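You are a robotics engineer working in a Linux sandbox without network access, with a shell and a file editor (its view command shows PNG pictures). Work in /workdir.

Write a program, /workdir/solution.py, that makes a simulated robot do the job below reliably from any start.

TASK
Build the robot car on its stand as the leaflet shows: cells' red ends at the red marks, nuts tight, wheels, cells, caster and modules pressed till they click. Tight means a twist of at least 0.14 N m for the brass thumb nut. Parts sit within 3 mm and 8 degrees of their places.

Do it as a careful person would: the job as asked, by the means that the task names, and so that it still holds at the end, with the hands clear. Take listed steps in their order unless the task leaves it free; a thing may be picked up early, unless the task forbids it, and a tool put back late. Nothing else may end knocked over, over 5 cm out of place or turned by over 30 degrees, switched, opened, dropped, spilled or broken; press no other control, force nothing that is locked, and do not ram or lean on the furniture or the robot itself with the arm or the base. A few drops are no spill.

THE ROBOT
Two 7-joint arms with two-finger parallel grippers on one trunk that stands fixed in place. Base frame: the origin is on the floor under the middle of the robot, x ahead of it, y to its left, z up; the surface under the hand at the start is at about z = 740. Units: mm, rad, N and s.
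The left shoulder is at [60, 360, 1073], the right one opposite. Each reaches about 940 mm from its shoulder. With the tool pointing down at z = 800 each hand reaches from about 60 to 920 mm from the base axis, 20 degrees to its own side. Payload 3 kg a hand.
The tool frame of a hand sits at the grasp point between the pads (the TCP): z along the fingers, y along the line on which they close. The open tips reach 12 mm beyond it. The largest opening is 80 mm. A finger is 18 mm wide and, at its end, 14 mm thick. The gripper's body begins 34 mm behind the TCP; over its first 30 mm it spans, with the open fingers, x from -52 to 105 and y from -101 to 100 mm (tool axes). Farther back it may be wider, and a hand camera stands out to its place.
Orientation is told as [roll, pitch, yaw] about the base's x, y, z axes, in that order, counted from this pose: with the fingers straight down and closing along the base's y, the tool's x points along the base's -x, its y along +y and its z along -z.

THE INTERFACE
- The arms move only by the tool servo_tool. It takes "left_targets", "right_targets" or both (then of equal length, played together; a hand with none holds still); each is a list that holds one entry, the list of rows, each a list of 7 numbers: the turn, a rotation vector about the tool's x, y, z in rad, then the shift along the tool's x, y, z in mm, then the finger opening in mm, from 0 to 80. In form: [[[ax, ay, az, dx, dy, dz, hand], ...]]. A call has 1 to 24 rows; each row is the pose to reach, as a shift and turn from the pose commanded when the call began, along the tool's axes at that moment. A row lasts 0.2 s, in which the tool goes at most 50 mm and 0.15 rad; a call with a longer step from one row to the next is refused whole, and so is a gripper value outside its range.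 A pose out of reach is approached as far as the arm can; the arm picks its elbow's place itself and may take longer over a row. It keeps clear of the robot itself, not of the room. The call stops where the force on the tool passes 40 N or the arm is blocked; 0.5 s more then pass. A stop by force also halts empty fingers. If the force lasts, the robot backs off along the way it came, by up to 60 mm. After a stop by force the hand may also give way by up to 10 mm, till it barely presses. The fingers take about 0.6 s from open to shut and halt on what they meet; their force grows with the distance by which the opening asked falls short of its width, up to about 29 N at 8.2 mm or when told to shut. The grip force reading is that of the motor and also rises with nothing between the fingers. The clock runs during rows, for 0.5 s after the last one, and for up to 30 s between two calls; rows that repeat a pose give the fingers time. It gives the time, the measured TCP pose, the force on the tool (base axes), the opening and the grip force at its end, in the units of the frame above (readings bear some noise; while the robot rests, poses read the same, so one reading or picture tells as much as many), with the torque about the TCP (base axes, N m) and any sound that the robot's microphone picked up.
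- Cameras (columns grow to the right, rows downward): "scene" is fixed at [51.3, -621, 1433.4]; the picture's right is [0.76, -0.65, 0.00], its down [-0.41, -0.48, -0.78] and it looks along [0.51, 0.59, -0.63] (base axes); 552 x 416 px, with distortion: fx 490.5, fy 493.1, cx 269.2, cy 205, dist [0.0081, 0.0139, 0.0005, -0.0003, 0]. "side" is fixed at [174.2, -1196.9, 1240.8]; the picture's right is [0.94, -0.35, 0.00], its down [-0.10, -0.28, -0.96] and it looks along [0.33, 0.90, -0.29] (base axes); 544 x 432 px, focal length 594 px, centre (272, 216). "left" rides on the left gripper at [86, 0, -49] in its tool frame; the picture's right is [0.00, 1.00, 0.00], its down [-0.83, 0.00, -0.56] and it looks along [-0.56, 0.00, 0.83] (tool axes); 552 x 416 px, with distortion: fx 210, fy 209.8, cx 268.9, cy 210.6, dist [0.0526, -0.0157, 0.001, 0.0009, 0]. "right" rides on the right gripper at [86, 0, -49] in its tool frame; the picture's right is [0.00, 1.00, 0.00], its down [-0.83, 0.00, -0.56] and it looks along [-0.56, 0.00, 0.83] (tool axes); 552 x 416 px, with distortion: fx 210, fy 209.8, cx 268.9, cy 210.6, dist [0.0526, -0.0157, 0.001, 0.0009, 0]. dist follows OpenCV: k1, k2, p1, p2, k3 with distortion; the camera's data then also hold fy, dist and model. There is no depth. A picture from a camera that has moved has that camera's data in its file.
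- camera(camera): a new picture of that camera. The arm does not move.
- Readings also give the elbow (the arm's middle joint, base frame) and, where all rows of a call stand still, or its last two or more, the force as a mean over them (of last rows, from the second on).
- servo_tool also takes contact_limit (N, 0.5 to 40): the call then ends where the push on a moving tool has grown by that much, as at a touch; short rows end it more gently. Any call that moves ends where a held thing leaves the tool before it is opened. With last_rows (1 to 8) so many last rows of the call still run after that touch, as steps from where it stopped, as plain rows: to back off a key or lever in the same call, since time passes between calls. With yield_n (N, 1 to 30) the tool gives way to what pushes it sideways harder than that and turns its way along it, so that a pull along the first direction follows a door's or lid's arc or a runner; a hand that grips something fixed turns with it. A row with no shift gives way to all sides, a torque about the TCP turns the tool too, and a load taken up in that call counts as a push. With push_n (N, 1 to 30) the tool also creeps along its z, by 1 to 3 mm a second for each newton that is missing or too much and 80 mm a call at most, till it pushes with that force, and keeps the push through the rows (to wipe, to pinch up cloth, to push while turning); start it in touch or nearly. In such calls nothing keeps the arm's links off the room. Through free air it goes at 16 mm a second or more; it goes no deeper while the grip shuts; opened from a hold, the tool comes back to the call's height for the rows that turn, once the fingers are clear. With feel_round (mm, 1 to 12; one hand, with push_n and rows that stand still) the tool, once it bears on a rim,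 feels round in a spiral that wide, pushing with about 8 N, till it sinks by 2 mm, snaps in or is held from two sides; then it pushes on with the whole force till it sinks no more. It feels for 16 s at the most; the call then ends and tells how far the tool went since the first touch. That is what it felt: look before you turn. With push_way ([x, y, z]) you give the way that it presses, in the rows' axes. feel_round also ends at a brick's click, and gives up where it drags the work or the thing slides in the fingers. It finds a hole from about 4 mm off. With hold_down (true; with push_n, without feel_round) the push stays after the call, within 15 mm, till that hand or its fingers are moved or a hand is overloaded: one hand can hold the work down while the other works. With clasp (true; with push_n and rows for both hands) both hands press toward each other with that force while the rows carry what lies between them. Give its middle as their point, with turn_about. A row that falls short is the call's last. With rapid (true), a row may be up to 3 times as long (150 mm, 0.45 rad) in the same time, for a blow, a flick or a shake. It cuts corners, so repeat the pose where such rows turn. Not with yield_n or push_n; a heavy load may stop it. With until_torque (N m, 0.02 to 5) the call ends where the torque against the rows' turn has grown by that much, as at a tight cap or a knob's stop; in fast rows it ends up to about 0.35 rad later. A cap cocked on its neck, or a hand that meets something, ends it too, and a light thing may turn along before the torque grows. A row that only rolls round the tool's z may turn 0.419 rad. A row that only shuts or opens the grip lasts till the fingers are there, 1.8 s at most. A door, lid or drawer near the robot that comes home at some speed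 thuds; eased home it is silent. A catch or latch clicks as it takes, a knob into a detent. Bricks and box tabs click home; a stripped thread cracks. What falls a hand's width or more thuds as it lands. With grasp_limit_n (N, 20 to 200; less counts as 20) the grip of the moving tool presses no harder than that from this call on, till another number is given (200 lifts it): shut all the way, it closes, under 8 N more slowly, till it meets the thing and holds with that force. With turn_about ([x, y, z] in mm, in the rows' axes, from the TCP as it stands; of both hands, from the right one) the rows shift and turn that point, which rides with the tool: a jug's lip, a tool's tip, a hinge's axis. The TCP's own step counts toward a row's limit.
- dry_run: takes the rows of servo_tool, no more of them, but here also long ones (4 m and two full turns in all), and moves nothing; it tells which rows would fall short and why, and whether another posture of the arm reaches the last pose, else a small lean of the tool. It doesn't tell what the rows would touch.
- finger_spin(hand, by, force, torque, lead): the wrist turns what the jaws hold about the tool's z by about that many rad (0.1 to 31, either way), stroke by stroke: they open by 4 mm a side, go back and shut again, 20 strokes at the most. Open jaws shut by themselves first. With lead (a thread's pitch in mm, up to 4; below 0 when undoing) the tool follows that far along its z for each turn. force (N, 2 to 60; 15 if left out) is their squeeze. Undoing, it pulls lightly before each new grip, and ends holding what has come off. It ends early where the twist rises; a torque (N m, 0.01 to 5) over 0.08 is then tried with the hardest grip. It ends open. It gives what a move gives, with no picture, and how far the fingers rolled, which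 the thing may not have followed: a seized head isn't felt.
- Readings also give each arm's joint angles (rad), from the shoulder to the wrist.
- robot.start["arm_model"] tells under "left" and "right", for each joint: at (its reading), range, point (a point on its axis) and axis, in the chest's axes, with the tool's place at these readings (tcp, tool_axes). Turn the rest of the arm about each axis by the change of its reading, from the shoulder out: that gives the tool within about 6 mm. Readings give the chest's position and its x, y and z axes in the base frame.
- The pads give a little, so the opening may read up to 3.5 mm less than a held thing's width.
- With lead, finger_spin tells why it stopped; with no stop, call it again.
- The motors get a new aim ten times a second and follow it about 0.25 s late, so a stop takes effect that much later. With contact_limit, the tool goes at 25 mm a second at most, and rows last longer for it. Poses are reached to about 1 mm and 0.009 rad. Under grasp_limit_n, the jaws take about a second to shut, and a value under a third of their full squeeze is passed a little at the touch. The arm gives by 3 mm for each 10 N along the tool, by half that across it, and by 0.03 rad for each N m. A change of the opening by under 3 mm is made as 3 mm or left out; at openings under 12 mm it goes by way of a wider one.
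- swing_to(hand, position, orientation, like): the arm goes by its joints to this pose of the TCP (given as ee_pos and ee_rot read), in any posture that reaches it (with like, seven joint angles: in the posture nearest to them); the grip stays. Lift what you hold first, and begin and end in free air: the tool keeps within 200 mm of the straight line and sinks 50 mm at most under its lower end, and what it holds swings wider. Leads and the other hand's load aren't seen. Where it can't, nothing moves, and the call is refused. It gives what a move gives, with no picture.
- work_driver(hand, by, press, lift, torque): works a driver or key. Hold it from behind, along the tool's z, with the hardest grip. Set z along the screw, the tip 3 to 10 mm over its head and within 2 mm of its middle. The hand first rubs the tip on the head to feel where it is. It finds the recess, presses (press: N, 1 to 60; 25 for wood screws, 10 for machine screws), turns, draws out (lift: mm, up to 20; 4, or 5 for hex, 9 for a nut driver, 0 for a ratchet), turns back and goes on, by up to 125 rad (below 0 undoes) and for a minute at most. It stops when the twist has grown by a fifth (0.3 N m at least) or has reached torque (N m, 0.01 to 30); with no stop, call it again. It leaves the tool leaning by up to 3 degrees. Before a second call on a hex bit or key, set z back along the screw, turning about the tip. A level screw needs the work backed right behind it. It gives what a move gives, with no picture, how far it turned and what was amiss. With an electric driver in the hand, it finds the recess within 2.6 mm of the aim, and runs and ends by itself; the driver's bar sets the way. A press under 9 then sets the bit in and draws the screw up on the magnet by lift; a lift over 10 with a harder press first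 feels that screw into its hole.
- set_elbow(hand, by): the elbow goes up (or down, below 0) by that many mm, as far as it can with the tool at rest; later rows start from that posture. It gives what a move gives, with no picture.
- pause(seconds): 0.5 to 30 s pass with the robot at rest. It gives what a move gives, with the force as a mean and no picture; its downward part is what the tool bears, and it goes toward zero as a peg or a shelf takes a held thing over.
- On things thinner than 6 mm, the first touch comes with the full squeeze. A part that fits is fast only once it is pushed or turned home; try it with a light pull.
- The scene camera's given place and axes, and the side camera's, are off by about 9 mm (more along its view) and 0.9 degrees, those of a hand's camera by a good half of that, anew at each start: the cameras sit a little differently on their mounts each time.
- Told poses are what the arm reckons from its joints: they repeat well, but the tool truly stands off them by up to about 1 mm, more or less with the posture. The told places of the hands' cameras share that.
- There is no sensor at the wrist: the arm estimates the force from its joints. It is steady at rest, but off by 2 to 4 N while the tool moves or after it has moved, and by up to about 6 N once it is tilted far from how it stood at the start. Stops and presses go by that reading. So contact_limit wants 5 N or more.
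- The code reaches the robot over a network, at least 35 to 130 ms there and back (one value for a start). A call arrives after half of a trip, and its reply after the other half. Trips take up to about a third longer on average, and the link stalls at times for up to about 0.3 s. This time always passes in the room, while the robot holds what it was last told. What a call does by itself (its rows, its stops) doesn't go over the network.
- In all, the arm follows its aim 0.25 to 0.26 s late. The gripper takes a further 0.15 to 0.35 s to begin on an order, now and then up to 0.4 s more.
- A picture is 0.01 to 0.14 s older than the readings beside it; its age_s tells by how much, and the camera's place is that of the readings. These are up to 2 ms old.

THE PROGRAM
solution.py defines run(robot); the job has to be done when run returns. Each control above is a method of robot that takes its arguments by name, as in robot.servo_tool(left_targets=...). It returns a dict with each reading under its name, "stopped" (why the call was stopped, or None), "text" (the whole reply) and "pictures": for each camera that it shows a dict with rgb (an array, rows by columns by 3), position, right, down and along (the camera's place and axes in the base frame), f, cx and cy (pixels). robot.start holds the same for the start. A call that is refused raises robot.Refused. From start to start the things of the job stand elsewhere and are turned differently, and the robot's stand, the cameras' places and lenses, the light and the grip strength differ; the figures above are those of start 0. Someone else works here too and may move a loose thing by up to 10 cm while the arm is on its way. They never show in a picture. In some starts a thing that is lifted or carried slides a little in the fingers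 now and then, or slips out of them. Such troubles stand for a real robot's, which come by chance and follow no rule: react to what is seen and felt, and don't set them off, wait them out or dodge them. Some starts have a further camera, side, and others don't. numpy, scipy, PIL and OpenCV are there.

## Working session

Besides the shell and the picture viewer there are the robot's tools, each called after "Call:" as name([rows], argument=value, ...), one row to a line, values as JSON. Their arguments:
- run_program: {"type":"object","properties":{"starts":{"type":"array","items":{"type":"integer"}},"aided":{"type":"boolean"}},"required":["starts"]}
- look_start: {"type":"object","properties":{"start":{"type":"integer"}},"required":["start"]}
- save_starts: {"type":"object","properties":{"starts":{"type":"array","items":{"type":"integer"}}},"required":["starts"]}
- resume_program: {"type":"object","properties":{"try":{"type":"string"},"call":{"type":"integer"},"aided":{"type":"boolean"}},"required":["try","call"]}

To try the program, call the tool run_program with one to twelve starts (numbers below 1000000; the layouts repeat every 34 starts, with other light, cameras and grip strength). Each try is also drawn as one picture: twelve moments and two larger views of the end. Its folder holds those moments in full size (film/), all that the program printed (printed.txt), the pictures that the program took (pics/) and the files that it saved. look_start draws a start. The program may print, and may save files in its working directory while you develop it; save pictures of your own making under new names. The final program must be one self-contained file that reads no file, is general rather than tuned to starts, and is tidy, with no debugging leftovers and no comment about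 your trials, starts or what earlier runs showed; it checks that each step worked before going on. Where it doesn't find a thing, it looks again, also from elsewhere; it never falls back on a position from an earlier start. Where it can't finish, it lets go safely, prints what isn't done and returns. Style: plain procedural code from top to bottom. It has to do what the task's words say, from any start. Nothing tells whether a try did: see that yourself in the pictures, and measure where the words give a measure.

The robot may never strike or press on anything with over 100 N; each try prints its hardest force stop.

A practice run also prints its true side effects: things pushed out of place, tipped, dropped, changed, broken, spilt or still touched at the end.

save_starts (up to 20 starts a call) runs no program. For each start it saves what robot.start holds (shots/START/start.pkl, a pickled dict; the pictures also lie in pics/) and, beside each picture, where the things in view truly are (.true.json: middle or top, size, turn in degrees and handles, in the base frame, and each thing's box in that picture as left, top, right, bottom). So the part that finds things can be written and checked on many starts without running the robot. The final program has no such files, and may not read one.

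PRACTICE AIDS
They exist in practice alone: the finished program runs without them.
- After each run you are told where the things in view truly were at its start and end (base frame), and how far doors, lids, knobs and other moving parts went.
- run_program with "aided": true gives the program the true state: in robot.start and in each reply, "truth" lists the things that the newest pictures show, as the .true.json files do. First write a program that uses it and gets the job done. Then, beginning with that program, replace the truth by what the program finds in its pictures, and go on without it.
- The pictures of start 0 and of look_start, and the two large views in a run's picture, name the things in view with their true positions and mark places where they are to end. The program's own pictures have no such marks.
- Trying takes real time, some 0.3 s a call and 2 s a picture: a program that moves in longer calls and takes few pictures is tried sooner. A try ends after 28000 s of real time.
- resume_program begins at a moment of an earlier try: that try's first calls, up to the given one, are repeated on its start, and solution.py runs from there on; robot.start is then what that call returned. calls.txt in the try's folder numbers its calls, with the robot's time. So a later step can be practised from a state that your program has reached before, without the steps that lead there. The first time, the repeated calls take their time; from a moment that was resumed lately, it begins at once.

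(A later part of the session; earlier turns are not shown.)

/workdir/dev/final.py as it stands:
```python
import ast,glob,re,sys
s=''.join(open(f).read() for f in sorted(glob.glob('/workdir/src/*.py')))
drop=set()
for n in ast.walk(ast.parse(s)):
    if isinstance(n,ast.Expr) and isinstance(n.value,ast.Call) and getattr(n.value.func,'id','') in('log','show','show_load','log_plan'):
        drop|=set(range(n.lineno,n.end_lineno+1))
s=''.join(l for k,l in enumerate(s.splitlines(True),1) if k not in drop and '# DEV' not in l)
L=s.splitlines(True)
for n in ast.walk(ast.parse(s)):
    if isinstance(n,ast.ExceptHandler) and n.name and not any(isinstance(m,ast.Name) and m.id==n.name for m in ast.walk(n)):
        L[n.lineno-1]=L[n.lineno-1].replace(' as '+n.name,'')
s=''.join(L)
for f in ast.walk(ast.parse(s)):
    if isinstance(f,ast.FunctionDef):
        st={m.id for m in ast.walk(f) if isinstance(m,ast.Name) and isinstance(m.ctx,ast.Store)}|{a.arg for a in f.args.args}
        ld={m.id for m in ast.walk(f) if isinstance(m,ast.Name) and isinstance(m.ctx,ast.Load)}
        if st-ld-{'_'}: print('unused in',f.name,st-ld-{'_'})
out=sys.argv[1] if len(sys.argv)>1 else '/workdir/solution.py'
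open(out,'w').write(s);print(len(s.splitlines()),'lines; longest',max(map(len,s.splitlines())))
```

```bash
cd /workdir; cat src/d_find.py
```

```text
# ---------------------------------------------------------------- the hand cameras

DESIGN_MOUNT = frame((86, 0, -49), np.array([[0, -0.8268, -0.5625], [1, 0, 0], [0, -0.5625, 0.8268]]))


def view_of(picture, tool, mount, opening):
    """A picture with its camera's pose and the fingers that stand in it."""
    lens = lens_of(picture)
    rgb = picture["rgb"].astype(np.float32)
    free = np.ones(rgb.shape[:2], bool)
    free[int(project(lens, carry(inverse(mount), (18, 0, -37)))[0, 1]):] = False
    return {"lens": lens, "rgb": rgb, "camera": tool @ mount, "open": free, "hand": [(finger_models(round(opening, 1)), inverse(mount))]}


def pad_spots(dark):
    """The middles of the two largest dark patches, left one first."""
    dark = cv2.morphologyEx(dark.astype(np.uint8), cv2.MORPH_OPEN, np.ones((7, 7), np.uint8))
    _, _, stats, middles = cv2.connectedComponentsWithStats(dark)
    return np.array(sorted(middles[1 + np.argsort(-stats[1:, 4])[:2]].tolist()))


def mount_from(pictures, opening):
    """Where the camera truly sits on the hand, from the open fingers in several pictures."""
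    lens, fingers = lens_of(pictures[0]), finger_models(opening)
    window = np.array([90, 235, 450, 375])
    grey = crop(np.max([picture["rgb"].mean(2) for picture in pictures], 0), window)
    seen = pad_spots(grey < (2 * np.percentile(grey, 1.5) + np.median(grey)) / 3)
    pose = inverse(DESIGN_MOUNT)
    for _ in range(3 if len(seen) == 2 else 0):
        drawing = draw(lens, [(fingers, pose)], window, 1)
        drawn = pad_spots(drawing["colours"][drawing["label"][0], 0] < 0.5)
        scale = length(drawn[1] - drawn[0]) / length(seen[1] - seen[0])
        spots = [(spots.mean(0) + window[:2] - lens["matrix"][:2, 2]) / lens["matrix"][0, 0] for spots in (seen, drawn)]
        pose = frame(pose[2, 3] * np.r_[spots[0] * scale - spots[1], scale - 1]) @ pose
    views = [dict(view_of(picture, pose, inverse(pose), opening), hand=[]) for picture in pictures]
    pose, agreement = fit(fingers, pose, views, (6, 6, 6, 0.5, 0.5, 0.5), (2.5, 2, 1.6, 1.3, 1, 1))
    return inverse(pose), agreement


# ---------------------------------------------------------------- finding things in a picture

def likeness(view, colour):
    """How much each pixel looks like a colour, from 0 to 1."""
    if "hsv" not in view:
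        rgb = view["rgb"] + 1
        small = cv2.resize(rgb, None, fx=0.125, fy=0.125, interpolation=cv2.INTER_AREA)
        steep = cv2.resize(np.tensordot(view["camera"][2, :3], view["lens"]["rays"][:, 0], 1), small.shape[1::-1])
        warmth = small[..., 0] / small[..., 2]
        table = np.median(small[(steep <= np.percentile(steep, 60)) & (warmth >= min(1, np.percentile(warmth, 30)))], 0)
        tint = small / table / (small / table).mean(2, keepdims=True)
        plain = (np.abs(tint - 1).max(2, keepdims=True) < 0.045).astype(np.float32)
        local = (blur(small * plain, 5) + 0.01 * table) / (blur(plain, 5)[..., None] + 0.01)
        view["hsv"] = cv2.cvtColor(rgb / cv2.resize(local, rgb.shape[1::-1]), cv2.COLOR_RGB2HSV).transpose(2, 0, 1)
    if colour not in view:
        hue, saturation, value = view["hsv"]
        own = cv2.cvtColor(np.float32([[colour]]), cv2.COLOR_RGB2HSV)[0, 0, 0]
        apart = np.abs((hue - own + 180) % 360 - 180)
        if colour == BLACK:
            view[colour] = ramp(value, 0.7, 0.45) * ramp(saturation, 0.55, 0.35)
        elif colour == GREY:
            view[colour] = ramp(saturation, 0.4, 0.25)
        elif colour in (WHITE, SILVER, CREAM):
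            view[colour] = ramp(apart, 60, 30) * ramp(saturation, 0.03, 0.08) * ramp(saturation, 0.35, 0.22) * ramp(value, 0.45, 0.7)
        else:
            width = 6 if 10 < own < 60 else 11
            view[colour] = ramp(apart, 2 * width, width * 0.7) * ramp(saturation, 0.18, 0.42) * ramp(value, 0.15, 0.3)
    return view[colour]


def grain_of(image, floor):
    """The direction of the edges in an image, as doubled angles that fade where an edge is faint."""
    across, down = slopes_of(blur(image, 1.0))
    xx, yy, xy = ((a * b) @ np.ones(image.shape[2], np.float32) for a, b in ((across, across), (down, down), (across, down)))
    return np.dstack([xx - yy, 2 * xy]) / (xx + yy + floor ** 2)[..., None]


def grain_in(view):
    if "grain" not in view:
        view["grain"] = blur(grain_of(np.log(view["rgb"] + 25), 0.03), 0.7)
    return view["grain"]


def on_plane(view, pixel, height):
    """Where the ray through a pixel meets a level plane."""
    flat = cv2.undistortPoints(np.float32([[pixel]]), view["lens"]["matrix"], view["lens"]["dist"])[0, 0]
    ray = view["camera"][:3, :3] @ np.r_[flat, 1]
    return view["camera"][:3, 3] + ray * (height - view["camera"][2, 3]) / min(ray[2], -0.01)


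def clear_of(view, things):
    """The pixels that neither the hand nor these things (model, pose) cover."""
    free = view["open"].copy()
    for model, pose in view["hand"] + [(model, inverse(view["camera"]) @ pose) for model, pose in things]:
        key = (id(model), pose.tobytes())
        if key not in view:
            window = window_of(view["lens"], carry(pose, corners_of(model)), 10)
            taken = draw(view["lens"], [(model, pose)], window, 1)["label"][0] > 0
            view[key] = window, taken.size and cv2.dilate(taken.astype(np.uint8), np.ones((5, 5), np.uint8)) == 0
        crop(free, view[key][0])[:] &= view[key][1] != 0
    return free


def match(view, free, kind, pose, reach):
    """Slides a model's outline and colours over the free pixels. Gives the best score and the pose there."""
    lens, model = view["lens"], MODELS[kind]
    in_camera = inverse(view["camera"]) @ pose
    window = window_of(lens, carry(in_camera, corners_of(model)), 4)
    if min(window[2:] - window[:2]) < 10:
        return 0.0, pose
    drawing = draw(lens, [(model, in_camera)], window, 1)
    label = drawing["label"][0]
    body = (label > 0).astype(np.float32)
    shades = drawing["colours"] * np.random.default_rng(0).uniform(0.85, 1.15, (len(drawing["colours"]), 1))
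    grain = grain_of(np.dstack([np.log(shades[label]), body]).astype(np.float32), 0.15)
    ring = cv2.dilate(body, np.ones((9, 9), np.uint8)) - cv2.dilate(body, np.ones((3, 3), np.uint8))
    wide = np.clip(window + [-reach, -reach, reach, reach], 0, np.tile(lens["size"], 2))
    mask = crop(free, wide).astype(np.float32)
    scores = cv2.matchTemplate(crop(grain_in(view), wide) * mask[..., None], grain, cv2.TM_CCORR) / (np.linalg.norm(grain, axis=2).sum() + 10)
    for colour in {part["colour"] for part in model}:
        area = (drawing["colours"] == np.float32(colour)).all(1)[label].astype(np.float32)
        weights = area * (0.35 / (body.sum() + 10) + 0.06 / (area.sum() + 20))
        if colour == KINDS[kind][0]:
            weights -= 0.35 * ring / (ring.sum() + 10)
        scores += cv2.matchTemplate(crop(likeness(view, colour), wide) * mask, weights, cv2.TM_CCORR)
    _, score, _, spot = cv2.minMaxLoc(scores)
    middle = carry(pose, middle_of(model))
    pixel = project(lens, carry(in_camera, middle_of(model)))[0] + spot + wide[:2] - window[:2]
    return score, frame(on_plane(view, pixel, middle[2]) - middle) @ pose


def resting(kind, rest, place, yaw, floor):
    """The pose of a part that rests on a floor with its middle over a place."""
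    pose = spin(Z, yaw) @ rest
    middle = carry(pose, middle_of(MODELS[kind]))
    return shift(place[0] - middle[0], place[1] - middle[1], floor - carry(pose, SKINS[kind])[:, 2].min()) @ pose


def radius_of(kind):
    return np.linalg.norm(SKINS[kind] - middle_of(MODELS[kind]), axis=1).max()


def spots_of(views, frees, feature, kind, allowed):
    """Places on the table where the views agree on a patch of some feature, of a kind's size. The clearest come first."""
    size = np.sqrt(np.prod(np.sort(np.ptp(SKINS[kind], axis=0))[1:]))
    maps, places = [], []
    for view, free in zip(views, frees):
        height = view["camera"][2, 3] - TABLE
        sigma = 0.125 * size * view["lens"]["matrix"][0, 0] / height
        small = cv2.resize((feature(view) * free).astype(np.float32), None, fx=0.5, fy=0.5, interpolation=cv2.INTER_AREA)
        maps.append(blur(small, sigma) - blur(small, 2 * sigma))
        peaks = np.argwhere((maps[-1] == cv2.dilate(maps[-1], np.ones((2 * int(sigma) + 3,) * 2, np.uint8))) & (maps[-1] > 0.03))
        spots = [on_plane(view, 2.0 * peak[::-1] + 0.5, TABLE + 0.1 * size + 8) for peak in peaks]
        places += [spot for spot in spots if length(spot - view["camera"][:3, 3]) < 2.4 * height and allowed(spot)]
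    support, weights = np.zeros(len(places)), np.full(len(places), 1e-9)
    for view, free, strength in zip(views, frees, maps if places else ()):
        points = carry(inverse(view["camera"]), places)
        pixels = project(view["lens"], points).astype(int)
        columns, rows = np.clip(pixels, 0, view["lens"]["size"] - 2).T
        weight = (pixels == np.c_[columns, rows]).all(1) * free[rows, columns] / (points ** 2).sum(1) ** 1.5
        support, weights = support + weight * strength[rows // 2, columns // 2], weights + weight
    return [places[k] for k in np.argsort(-support / weights)]


def places_of(views, frees, kind, allowed):
    """Where a part may lie: first where its own colour shows, then where there are any sharp edges."""
    places, apart = [], 0.5 * radius_of(kind) + 4
    for feature in (lambda view: likeness(view, KINDS[kind][0]), lambda view: np.linalg.norm(grain_in(view), axis=2)):
        most = len(places) + 7
        for place in spots_of(views, frees, feature, kind, allowed):
            if len(places) < most and all(length(place - other) > apart for other in places):
                places.append(place)
                yield place


def guesses_at(view, free, kind, place, floor, expected):
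    """The ways in which a part may lie near a place, the likeliest first: (score, oddness, pose)."""
    radius = radius_of(kind)
    reach = int((0.35 * radius + 7) * view["lens"]["matrix"][0, 0] / length(view["camera"][:3, 3] - place)) + 4
    guesses = []
    for rest, period, oddness in KINDS[kind][1]:
        oddness *= expected is None or tilt_between(kind, rest, expected) > 20
        for yaw in np.linspace(0, period, int(np.ceil(period / min(20, 400 / radius))), endpoint=False):
            score, pose = match(view, free, kind, resting(kind, rest, place, yaw, floor), reach)
            guesses.append((score - oddness, oddness, pose))
    return sorted(guesses, key=lambda guess: -guess[0])


def showing(view, free, kind, pose):
    """How well a view would show a part: the share of it on free pixels, and its size there in pixels a mm."""
    points = carry(inverse(view["camera"]) @ pose, SKINS[kind][::7])
    pixels = project(view["lens"], points).round().astype(int)
    inside = ((pixels >= 3) & (pixels < view["lens"]["size"] - 3)).all(1) & (points[:, 2] > 10)
    return free[pixels[inside, 1], pixels[inside, 0]].sum() / len(points), view["lens"]["matrix"][0, 0] / length(points.mean(0))


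def judge(kind, pose, views, frees):
    """Fits a guess to the first view and tries it on the others. Gives how well it agrees with them, and its pose."""
    lean = 8 if kind in ASKEW else 2
    pose, agreement = fit(MODELS[kind], pose, views[:1], (20, 20, 0.5, lean, lean, 30), (2.5, 2, 1.5, 1.2, 1))
    fits = [(pose, agreement)] + [fit(MODELS[kind], pose, [view], (3, 3, 3, 2, 2, 2), (2, 1.5, 1)) for view in views[1:]]
    return np.mean([agreement + match(view, free, kind, seen, 1)[0] for (seen, agreement), view, free in zip(fits, views, frees)]) / 2, pose


def best_views(kind, pose, views, frees):
    """Up to three views that show a part well, the best one first, and their free pixels."""
    shown = [showing(view, free, kind, pose) for view, free in zip(views, frees)]
    order = sorted(range(len(views)), key=lambda k: -shown[k][0] ** 2 * shown[k][1])
    chosen = [k for k in order[:3] if k == order[0] or shown[k][0] > 0.6 and shown[k][1] > 0.6 * shown[order[0]][1]]
    return [views[k] for k in chosen], [frees[k] for k in chosen]


def search(kind, views, frees, allowed, floor_under, expected=None):
    """Looks for a thing of a kind, first as it is expected, then at all allowed places.

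    Gives how well the best find agrees with the views, and its pose.
    """
    best, places = (0.0, None, []), places_of(views, frees, kind, allowed)
    if expected is not None:
        chosen, free = best_views(kind, expected, views, frees)
        quality, pose = judge(kind, match(chosen[0], free[0], kind, expected, 12)[1], chosen, free)
        best, places = (quality + 0.02, pose, chosen), itertools.chain([carry(expected, middle_of(MODELS[kind]))], places)
    for place in () if kind in UNMISTAKABLE and best[0] > 0.6 else places:
        floor = floor_under(kind, place)
        chosen, free = best_views(kind, resting(kind, KINDS[kind][1][0][0], place, 0, floor), views, frees)
        guesses, tried = guesses_at(chosen[0], free[0], kind, place, floor, expected), []
        for score, oddness, pose in guesses:
            if score > max(0.35, 0.8 * guesses[0][0], 0.6 * best[0]) and len(tried) < 4 and all(angle_between(kind, pose, other) > 35 for other in tried):
                tried.append(pose)
                quality, pose = judge(kind, pose, chosen, free)
                best = max(best, (quality - oddness, pose, chosen), key=lambda find: find[0])
        if best[0] > 0.8:
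            break
    quality, pose, chosen = best
    if len(chosen) > 1:
        pose = fit(MODELS[kind], pose, chosen, (8, 8, 3, 6, 6, 10) if kind in ASKEW else (8, 8, 1, 2, 2, 10), (2.5, 2, 1.5, 1.2, 1))[0]
    return quality, pose


def outline_in(view, model, pose, others, margin):
    """A window round a model, the pixels there that it would fill if it were alone, and those of them that nothing hides."""
    items = items_in(view, model, pose, others)
    window = window_of(view["lens"], carry(items[0][1], corners_of(items[0][0])), margin)
    alone, among = (draw(view["lens"], some, window, 1) for some in (items[:1], items))
    return window, alone["label"][0] > 0, (among["owners"][among["label"][0]] == 0) & crop(view["open"], window)


def in_sight(view, kind, pose, others):
    _, whole, shown = outline_in(view, MODELS[kind], pose, others, 1)
    return shown.sum() / (1 + whole.sum())


def rating(kind, pose, views, others):
    """How well a part in this pose agrees with the views that show it: its edges, its colours and, if known, the pixels that have changed."""
    total = weight = 0.0
    for view in views:
        window, whole, shown = outline_in(view, MODELS[kind], pose, others, 20)
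        share = ramp(shown.sum() / (1 + whole.sum()), 0.25, 0.8)
        score = (fit(MODELS[kind], pose, [view], (1, 1, 1, 1, 1, 1), (1,), others)[1] + match(view, clear_of(view, []), kind, pose, 1)[0]) / 2
        if "changed" in view:
            changed = crop(view["changed"], window)
            score *= 0.5 + 0.7 * (shown & changed).sum() / (1 + (shown | changed).sum())
        total, weight = total + share * score, weight + share
    return total / max(1, weight)


def bulb_shown(view, pose, others):
    """How well a view bears out a lamp's bulb in this pose, from -1 to 1. It tells most where the bulb would cover the body."""
    body, bulb = MODELS["lamp"][:1], MODELS["lamp"][1:]
    window, whole, shown = outline_in(view, bulb, pose, [(body, pose), *others], 1)
    covering = draw(view["lens"], [(body, inverse(view["camera"]) @ pose)], window, 1)["label"][0] > 0
    signs = np.where(covering, 1 - 2 * crop(likeness(view, ORANGE), window), crop(likeness(view, CREAM), window))
    return (signs * shown).sum() / (1 + whole.sum())


def changes(view, before):
    """The pixels that look otherwise than in an earlier view from the same place."""
    now, then = (blur(np.log(picture["rgb"] + 20), 1) for picture in (view, before))
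    then += np.median(now - then, (0, 1))
    kernel = np.ones((5, 5), np.uint8)
    apart = np.maximum(now - cv2.dilate(then, kernel), cv2.erode(then, kernel) - now).max(2)
    return cv2.morphologyEx((apart > 0.15).astype(np.uint8), cv2.MORPH_OPEN, kernel[:3, :3]) > 0


@functools.cache
def attitudes(kind):
    """Ways for a part to lie or lean. A small one may have any side up."""
    radius, found = radius_of(kind), []
    sides = [LEVEL] if len(KINDS[kind][1]) == 1 else [LEVEL, OVER, ALONG_X, ALONG_Y, spin(X, 90), spin(Y, -90)]
    for tilt, axis, side in itertools.product((0, 22, -22, 45, -45), (X, Y), sides):
        if all(tilt_between(kind, spin(axis, tilt) @ side, other) > 8 for other in found):
            found.append(spin(axis, tilt) @ side)
    return [spin(Z, yaw) @ pose for pose in found for yaw in np.arange(0, 360, min(20, 600 / radius))]


def scene_in(view, things):
    """How near the known things (model, pose) are at each pixel, 0 where there is none, and their colour there."""
    lens = view["lens"]
    scene = draw(lens, [(model, inverse(view["camera"]) @ pose) for model, pose in things], np.r_[0, 0, lens["size"]], 1)
    return scene["near"][0], scene["colours"][scene["label"][0]]


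def unexplained(view, colour, colours):
    """How much each pixel looks like a colour that the known things don't have there."""
    own = (colours == np.float32(colour)).all(2).astype(np.uint8)
    return likeness(view, colour) * (cv2.dilate(own, np.ones((7, 7), np.uint8)) == 0)


def strays(view, kind, others):
    """Patches on or beside known things that have changed, or else have a part's colour where they should not: (strength, place)."""
    lens, (near, colours) = view["lens"], scene_in(view, others)
    odd = view["changed"] if "changed" in view else unexplained(view, KINDS[kind][0], colours)
    sigma = 0.3 * np.sort(np.ptp(SKINS[kind], axis=0))[1] * lens["matrix"][0, 0] / (view["camera"][2, 3] - TABLE - 20)
    patches = blur((odd * clear_of(view, [])).astype(np.float32), sigma)
    peaks = (patches == cv2.dilate(patches, np.ones((4 * int(sigma) + 3,) * 2, np.uint8))) & (patches > 0.12)
    for row, column in np.argwhere(peaks & (cv2.dilate(near, np.ones((61, 61), np.uint8)) > 0)):
        height = carry(view["camera"], lens["rays"][:, 0, row, column] / near[row, column])[2] if near[row, column] else TABLE
        yield patches[row, column], on_plane(view, (column, row), height + 10)


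def deck_guesses(views, others, last):
    """Poses, leaning in any way, in which the deck's dark sockets and pale plate would fall on such pixels.

    A swarm of poses round the last one is thinned out and bred anew, on ever sharper pictures.
    """
    points, random = SKINS["deck"], np.random.default_rng(0)
    rims = points[points[:, 2] > 8.9]
    plate = points[(np.abs(points[:, 2] - DECK) < 0.1) & (cKDTree(rims).query(points)[0] > 9)]
    marks = [rims[::len(rims) // 40], plate[::len(plate) // 50]]
    maps = [(unexplained(view, BLACK, scene_in(view, others)[1]) * clear_of(view, []), likeness(view, GREY) * (1 - likeness(view, BLACK))) for view in views]
    middle, spread = carry(last, points.mean(0)), np.array([110, 110, 35, 60, 28, 70])
    swarm = (*middle[:2], TABLE + 40, 0, 0, heading(last[:2, 0])) + spread * random.uniform(-1, 1, (15000, 6))
    for sigma in (6, 5, 4, 3, 2, 1.5):
        turns, scores = Rotation.from_euler("xyz", swarm[:, 3:], degrees=True).as_matrix(), 0
        for k, spots in enumerate(marks):
            places = ((spots - points.mean(0)) @ turns.transpose(0, 2, 1) + swarm[:, None, :3]).reshape(-1, 3)
            for view, strengths in zip(views, maps):
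                pixels = project(view["lens"], carry(inverse(view["camera"]), places)).astype(int)
                columns, rows = np.clip(pixels, -1, view["lens"]["size"]).T + 1
                shown = np.pad(blur(strengths[k].astype(np.float32), sigma), 1, constant_values=0.6 * k)[rows, columns]
                scores = scores + shown.reshape(len(swarm), -1).mean(1)
        order = np.argsort(-scores)
        order = order[np.sort(np.unique((swarm[order] / (spread * sigma / 25)).round(), axis=0, return_index=True)[1])[:100]]
        poses = [frame(swarm[k, :3], turns[k]) @ frame(-points.mean(0)) for k in order]
        swarm = np.repeat(swarm[order], 100, 0) + sigma * random.normal(0, (0.8, 0.8, 1, 1.2, 0.7, 0.6), (10000, 6))
    return [pose for k, pose in enumerate(poses) if all(gap_between("deck", pose, better) > 12 for better in poses[:k])][:3]


def buried(kind, pose, others):
    """The share of a part that would stick in other things or in the table."""
    points = carry(pose, SKINS[kind][::4])
    depths = [depth_in(body, carry(inverse(place), points)) for model, place in others for body in model]
    return np.mean(np.min(depths + [points[:, 2] - TABLE], 0) < -2)


def judge_among(kind, pose, views, others):
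    """Fits a guess to the first view, moves it along the line of sight till the others agree, and fits it to all."""
    pose = fit(MODELS[kind], pose, views[:1], (20, 20, 2, 20, 20, 30), (2.5, 2, 1.5, 1.2), others)[0]
    ray = carry(pose, middle_of(MODELS[kind])) - views[0]["camera"][:3, 3]
    poses = [frame(ray * along / length(ray)) @ pose for along in (0, *range(-24, 25, 4))]
    pose = max(poses, key=lambda pose: sum(match(view, clear_of(view, []), kind, pose, 1)[0] for view in views[1:]))
    pose = fit(MODELS[kind], pose, views, (6, 6, 6, 15, 15, 15), (2.5, 2, 1.5, 1.2, 1, 1), others)[0]
    return rating(kind, pose, views, others) - 2 * buried(kind, pose, others), pose


def best_of(finds):
    return max(finds, key=lambda find: find[0], default=(0.0, None))


def judge_near(kind, poses, views, others):
    """The best that becomes of some likely poses of a part among other things."""
    finds = []
    for pose in poses:
        close = fit(MODELS[kind], pose, views, (2, 2, 3, 3, 3, 3), (2, 1.5, 1.2, 1, 1), others)[0]
        finds.append((0.03 + rating(kind, close, views, others), close))
        ranked = sorted(views, key=lambda view: -in_sight(view, kind, pose, others))
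        finds.append(judge_among(kind, match(ranked[0], clear_of(ranked[0], []), kind, pose, 12)[1], ranked, others))
    return best_of(finds)


def search_among(kind, views, others, last, likely):
    """Looks for a part that lies on or against other things, round where it was last: first in some likely poses, then in any."""
    best, places, middle = judge_near(kind, likely, views, others), [], middle_of(MODELS[kind])
    if kind == "deck":
        return best_of([best] + [judge_among(kind, pose, views, others) for pose in deck_guesses(views, others, last)])
    patches = [(strength, place, view) for view in views for strength, place in strays(view, kind, others) if length(place[:2] - last[:2, 3]) < 220]
    for _, place, view in sorted(patches, key=lambda patch: -patch[0]):
        if best[0] > 0.85 or len(places) == 3 or any(length(place - other) < 0.6 * radius_of(kind) for other in places):
            continue
        places.append(place)
        reach = int((0.5 * radius_of(kind) + 5) * view["lens"]["matrix"][0, 0] / length(view["camera"][:3, 3] - place))
        free, tried = clear_of(view, []) & (blur(view.get("changed", view["open"]).astype(np.float32), 3) > 0.1), []
        guesses = [match(view, free, kind, frame(place - carry(pose, middle)) @ pose, reach) for pose in attitudes(kind)]
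        for score, pose in sorted(guesses, key=lambda guess: -guess[0])[:80]:
            if score > max(0.35, 0.6 * best[0]) and len(tried) < 8 and all(angle_between(kind, pose, other) > 30 for other in tried):
                tried.append(pose)
                best = best_of([best, judge_among(kind, pose, [view] + [other for other in views if other is not view], others)])
    return best


def line_strength(views, frees, pose, start, end):
    """How clearly the views show an edge along a line."""
    total = 0.0
    for view, free in zip(views, frees):
        pixels = project(view["lens"], carry(inverse(view["camera"]) @ pose, np.linspace(start, end, 80)))
        way = np.gradient(pixels[:, 0] + 1j * pixels[:, 1])
        columns, rows = np.clip(pixels.round().astype(int), 0, view["lens"]["size"] - 1).T
        grain = grain_in(view)[rows, columns] @ [1, 1j]
        total -= np.mean((grain * np.exp(-2j * np.angle(way))).real * free[rows, columns] * (np.abs(pixels[:, 0] - columns) < 1))
    return total


def find_leaflet(views, frees, car):
    """The leaflet leans behind the car: finds the line of its foot, then its two sides."""
    feet = np.array([[shift(car[0, 3] + x, car[1, 3], TABLE) @ spin(Z, yaw) for x in range(110, 200, 2)] for yaw in range(-6, 7)])
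    strengths = np.array([[line_strength(views, frees, foot, (0, -200, 0), (0, 200, 0)) for foot in row] for row in feet])
    best = strengths.max(1).argmax()
    first = np.argmax(strengths[best] > 0.7 * strengths.max())
    foot = feet[best, first + strengths[best, first:first + 3].argmax()]
    edges = [((0, -212, 0), (0, 212, 0), 4), ((0, 212, 0), (60, 212, 104), 1), ((0, -212, 0), (60, -212, 104), 1)]
    return max((foot @ shift(y=y) for y in range(-150, 151, 2)),
               key=lambda pose: sum(weight * line_strength(views, frees, pose, start, end) for start, end, weight in edges))
```

```bash
cd /workdir; python dev/final.py /tmp/clean.py; python dev/lint.py /tmp/clean.py; awk 'length>150{print FILENAME":"FNR": "length}' /tmp/clean.py; awk 'length>140' /tmp/clean.py | wc -l;  awk 'length>130' /tmp/clean.py | wc -l; cat dev/lint.py
```

```text
2524 lines; longest 157
undefined set()
unused {'run'}
/tmp/clean.py:251: 156
/tmp/clean.py:760: 154
/tmp/clean.py:862: 157
/tmp/clean.py:1381: 151
31
78
import ast,builtins,sys
src=open(sys.argv[1]).read();t=ast.parse(src)
names={n.id for n in ast.walk(t) if isinstance(n,ast.Name) and isinstance(n.ctx,(ast.Store,ast.Del))}|{n.name for n in ast.walk(t) if isinstance(n,(ast.FunctionDef,ast.ClassDef))}|{a.asname or a.name for n in ast.walk(t) if isinstance(n,(ast.Import,ast.ImportFrom)) for a in n.names}|{n.arg for n in ast.walk(t) if isinstance(n,ast.arg)}|{n.name for n in ast.walk(t) if isinstance(n,ast.ExceptHandler)}|set(dir(builtins))
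used={n.id for n in ast.walk(t) if isinstance(n,ast.Name) and isinstance(n.ctx,ast.Load)}
print('undefined',used-names)
top={n.name for n in t.body if isinstance(n,ast.FunctionDef)}|{x.id for n in t.body if isinstance(n,ast.Assign) for y in n.targets for x in ast.walk(y) if isinstance(x,ast.Name)}
print('unused',top-used)
defs={n.name:n for n in t.body if isinstance(n,ast.FunctionDef)}
for f in defs.values():
    loc={n.id for n in ast.walk(f) if isinstance(n,ast.Name) and isinstance(n.ctx,ast.Store)}|{n.arg for n in ast.walk(f) if isinstance(n,ast.arg)}
    u={n.id for n in ast.walk(f) if isinstance(n,ast.Name) and isinstance(n.ctx,ast.Load)}
    free=u-loc-top-set(dir(builtins))-{a.asname or a.name for n in ast.walk(t) if isinstance(n,(ast.Import,ast.ImportFrom)) for a in n.names}-{n.name for n in ast.walk(t) if isinstance(n,(ast.ClassDef,ast.ExceptHandler))}-{n.name for n in ast.walk(f) if isinstance(n,ast.FunctionDef)}
    if free: print('free',f.name,free)
    called={n.func.id for n in ast.walk(f) if isinstance(n,ast.Call) and isinstance(n.func,ast.Name)}
    if loc&called&top: print('shadow',f.name,loc&called&top)
    if loc-u-{'_'}: print('unused local',f.name,loc-u-{'_'})
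    for c in ast.walk(f):
        if isinstance(c,ast.Call) and isinstance(c.func,ast.Name) and c.func.id in defs and c.func.id not in loc and not any(isinstance(a,ast.Starred) for a in c.args):
            d=defs[c.func.id].args;n=len(c.args)+len([k for k in c.keywords if k.arg in [a.arg for a in d.args]])
            if (n>len(d.args) and not d.vararg) or n<len(d.args)-len(d.defaults): print('args',f.name,c.func.id,c.lineno)
```

```bash
cd /workdir; awk 'length>140{print FILENAME":"FNR":"$0}' src/*.py | grep -v " log(" | sed 's/^src\///'
```

```text
b_models.py:30:        model += [box((-116.1, -109.6), (22.7 * s, 38.3 * s), (-PLATE, 1.5), WOOD), box((62.2, 68.8), (22.7 * s, 38.3 * s), (-PLATE, 1.5), WOOD),
b_models.py:31:                  box((-61.8, -34.3), (52.3 * s, 60.4 * s), (-PLATE, 1.5), WOOD), box((-109.5, 62.1), (22.7 * s, 37.9 * s), (-PLATE, -2.6), WOOD),
b_models.py:92:    "radio": [box((-8.8, 8.8), (-5, 5), (0, 7), BLACK), box((-9, 9), (-0.7, 0.7), (7, 32.8), PURPLE), box((-6.9, 6.9), (-3.15, 3.15), (9.3, 22.8), SILVER)],
b_models.py:93:    "buzzer": [box((-6.9, 6.9), (-6.9, 6.9), (0, 6.9), BLACK), lathe([(6.8, 6.9), (6.8, 18), (5.8, 18.95)], BLACK), rod(5.25, 18, 19.05, WHITE)],
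b_models.py:112:    "lamp": (ORANGE, [(spin(X, 90), 360, 0), (spin(X, -90), 360, 0), (spin(Y, 90), 360, 0.03), (spin(Y, -70), 360, 0.08), (LEVEL, 360, 0.05)]),
d_find.py:120:    scores = cv2.matchTemplate(crop(grain_in(view), wide) * mask[..., None], grain, cv2.TM_CCORR) / (np.linalg.norm(grain, axis=2).sum() + 10)
d_find.py:229:            if score > max(0.35, 0.8 * guesses[0][0], 0.6 * best[0]) and len(tried) < 4 and all(angle_between(kind, pose, other) > 35 for other in tried):
d_find.py:255:    """How well a part in this pose agrees with the views that show it: its edges, its colours and, if known, the pixels that have changed."""
d_find.py:260:        score = (fit(MODELS[kind], pose, [view], (1, 1, 1, 1, 1, 1), (1,), others)[1] + match(view, clear_of(view, []), kind, pose, 1)[0]) / 2
d_find.py:331:    maps = [(unexplained(view, BLACK, scene_in(view, others)[1]) * clear_of(view, []), likeness(view, GREY) * (1 - likeness(view, BLACK))) for view in views]
d_find.py:387:    patches = [(strength, place, view) for view in views for strength, place in strays(view, kind, others) if length(place[:2] - last[:2, 3]) < 220]
e_arm.py:5:HAND = [hull([(sx * x, sy * y, z) for x, y, z in ((15, 92, -35), (20, 97, -42), (14, 102, -42), (21, 99, -97), (32, 25, -100), (12, 104, -120))
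e_arm.py:163:        strain = 3 * ramp(spare, 0.5, 0.12).sum(1) + 4 * ramp(joints[reached, 3], 1.05, 0.62) + np.abs(joints[reached]) @ (0, 0, 1, 0, 0.4, 0, 0)
f_plan.py:119:            ready = sorted(ready + [(batch[k] + cost, k, joints) for k, cost, joints in found if cost < np.inf], key=lambda option: option[0])
f_plan.py:216:    cost, k, over = best_pose(world, arm, [shift(z=0.6) @ place @ grip for place in goals], opening, cloud, np.repeat([cost for _, cost in spots], 12))
f_plan.py:226:    levels = [floor_at(world, kind, middle_at(thing)) + 1.5, heights.min() + 1.5, *(heights.min() + np.ptp(heights) * np.array([0.33, 0.46]))]
f_plan.py:232:        for (k, (point, closing, width)), sign, (yaw, roll) in itertools.product(enumerate(HOLDS[kind]), (1,) if upright else (1, -1), skews):
f_plan.py:274:        tool = shift(*(behind - carry(tool, (0, sign * 54, 9)))[:2], floor_at(world, thing["kind"], middle) + 2.5 - lowest_tip(tool, Z, 80)) @ tool
f_plan.py:289:            if all(hand_gap(world, tool, 80, cloud) > 1.5 for tool in path) and postures(world, arm, path[0][None], cloud, RISE)[0][0] < np.inf:
f_plan.py:303:                          "grip": inverse(thing["pose"]) @ tool, "width": 80, "opening": 80, "askew": True, "sweep": sweep, "goal": moved["pose"]})
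f_plan.py:367:    shifts = [far * spin(Z, turn)[:3, 0] for far in (0, 4, 8, 13, 20, 30) for turn in range(0, 360, 90)] * int(points[:, 2].min() < TABLE + 3)
f_plan.py:390:        future["things"] = [other for other in future["things"] + [parts[step["name"]]] if other is not thing and all(other is not e for e in early)]
g_move.py:100:        reply = world["robot"].swing_to(hand=arm["side"], position=tool[:3, 3].tolist(), orientation=orientation.tolist(), like=joints.tolist())
g_move.py:150:            if all(hand_gap(world, tool, arm["opening"], cloud, load_of(arm)) > 10 for tool in np.linspace(tools[k], arm["tool"], 7, endpoint=False)):
h_track.py:16:    return [(MODELS[thing["kind"]], thing["pose"]) for thing in things if thing["kind"] != "board" and thing["state"] not in ("held", "lost")]
h_track.py:28:    return room_gaps(world, np.r_[place[:2], TABLE + 10][None])[0] > -5 and place[0] > 250 and y > -600 and (abs(y) > 53 or abs(x + 24) > 88)
h_track.py:53:        up = (up @ axis) * axis + length(np.cross(up, axis)) * np.cross(axis, np.cross(pose[2, :3], axis)) / length(np.cross(pose[2, :3], axis))
h_track.py:134:        views = look_at(world, middle_at(thing), 110 + radius_of(kind), lambda way: 15 * abs(way @ axes[:, 2]) + 4 * max(0, -way @ axes[:, 0])
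h_track.py:257:    then, now = (project(view["lens"], carry(inverse(arm["mount"]) @ pose, SKINS[load["kind"]][::5])) for pose in (load["first seen"], seen))
i_job.py:266:    """Moves the held part into its seat, feeling round if it lands on the rim, and presses it if it clicks in the hand. Tells whether it is in."""
i_job.py:480:    others = [(near.query(cloud_of([other])[1::5])[0].min(), other) for other in world["things"] if other["state"] == "loose" and other is not thing]
```

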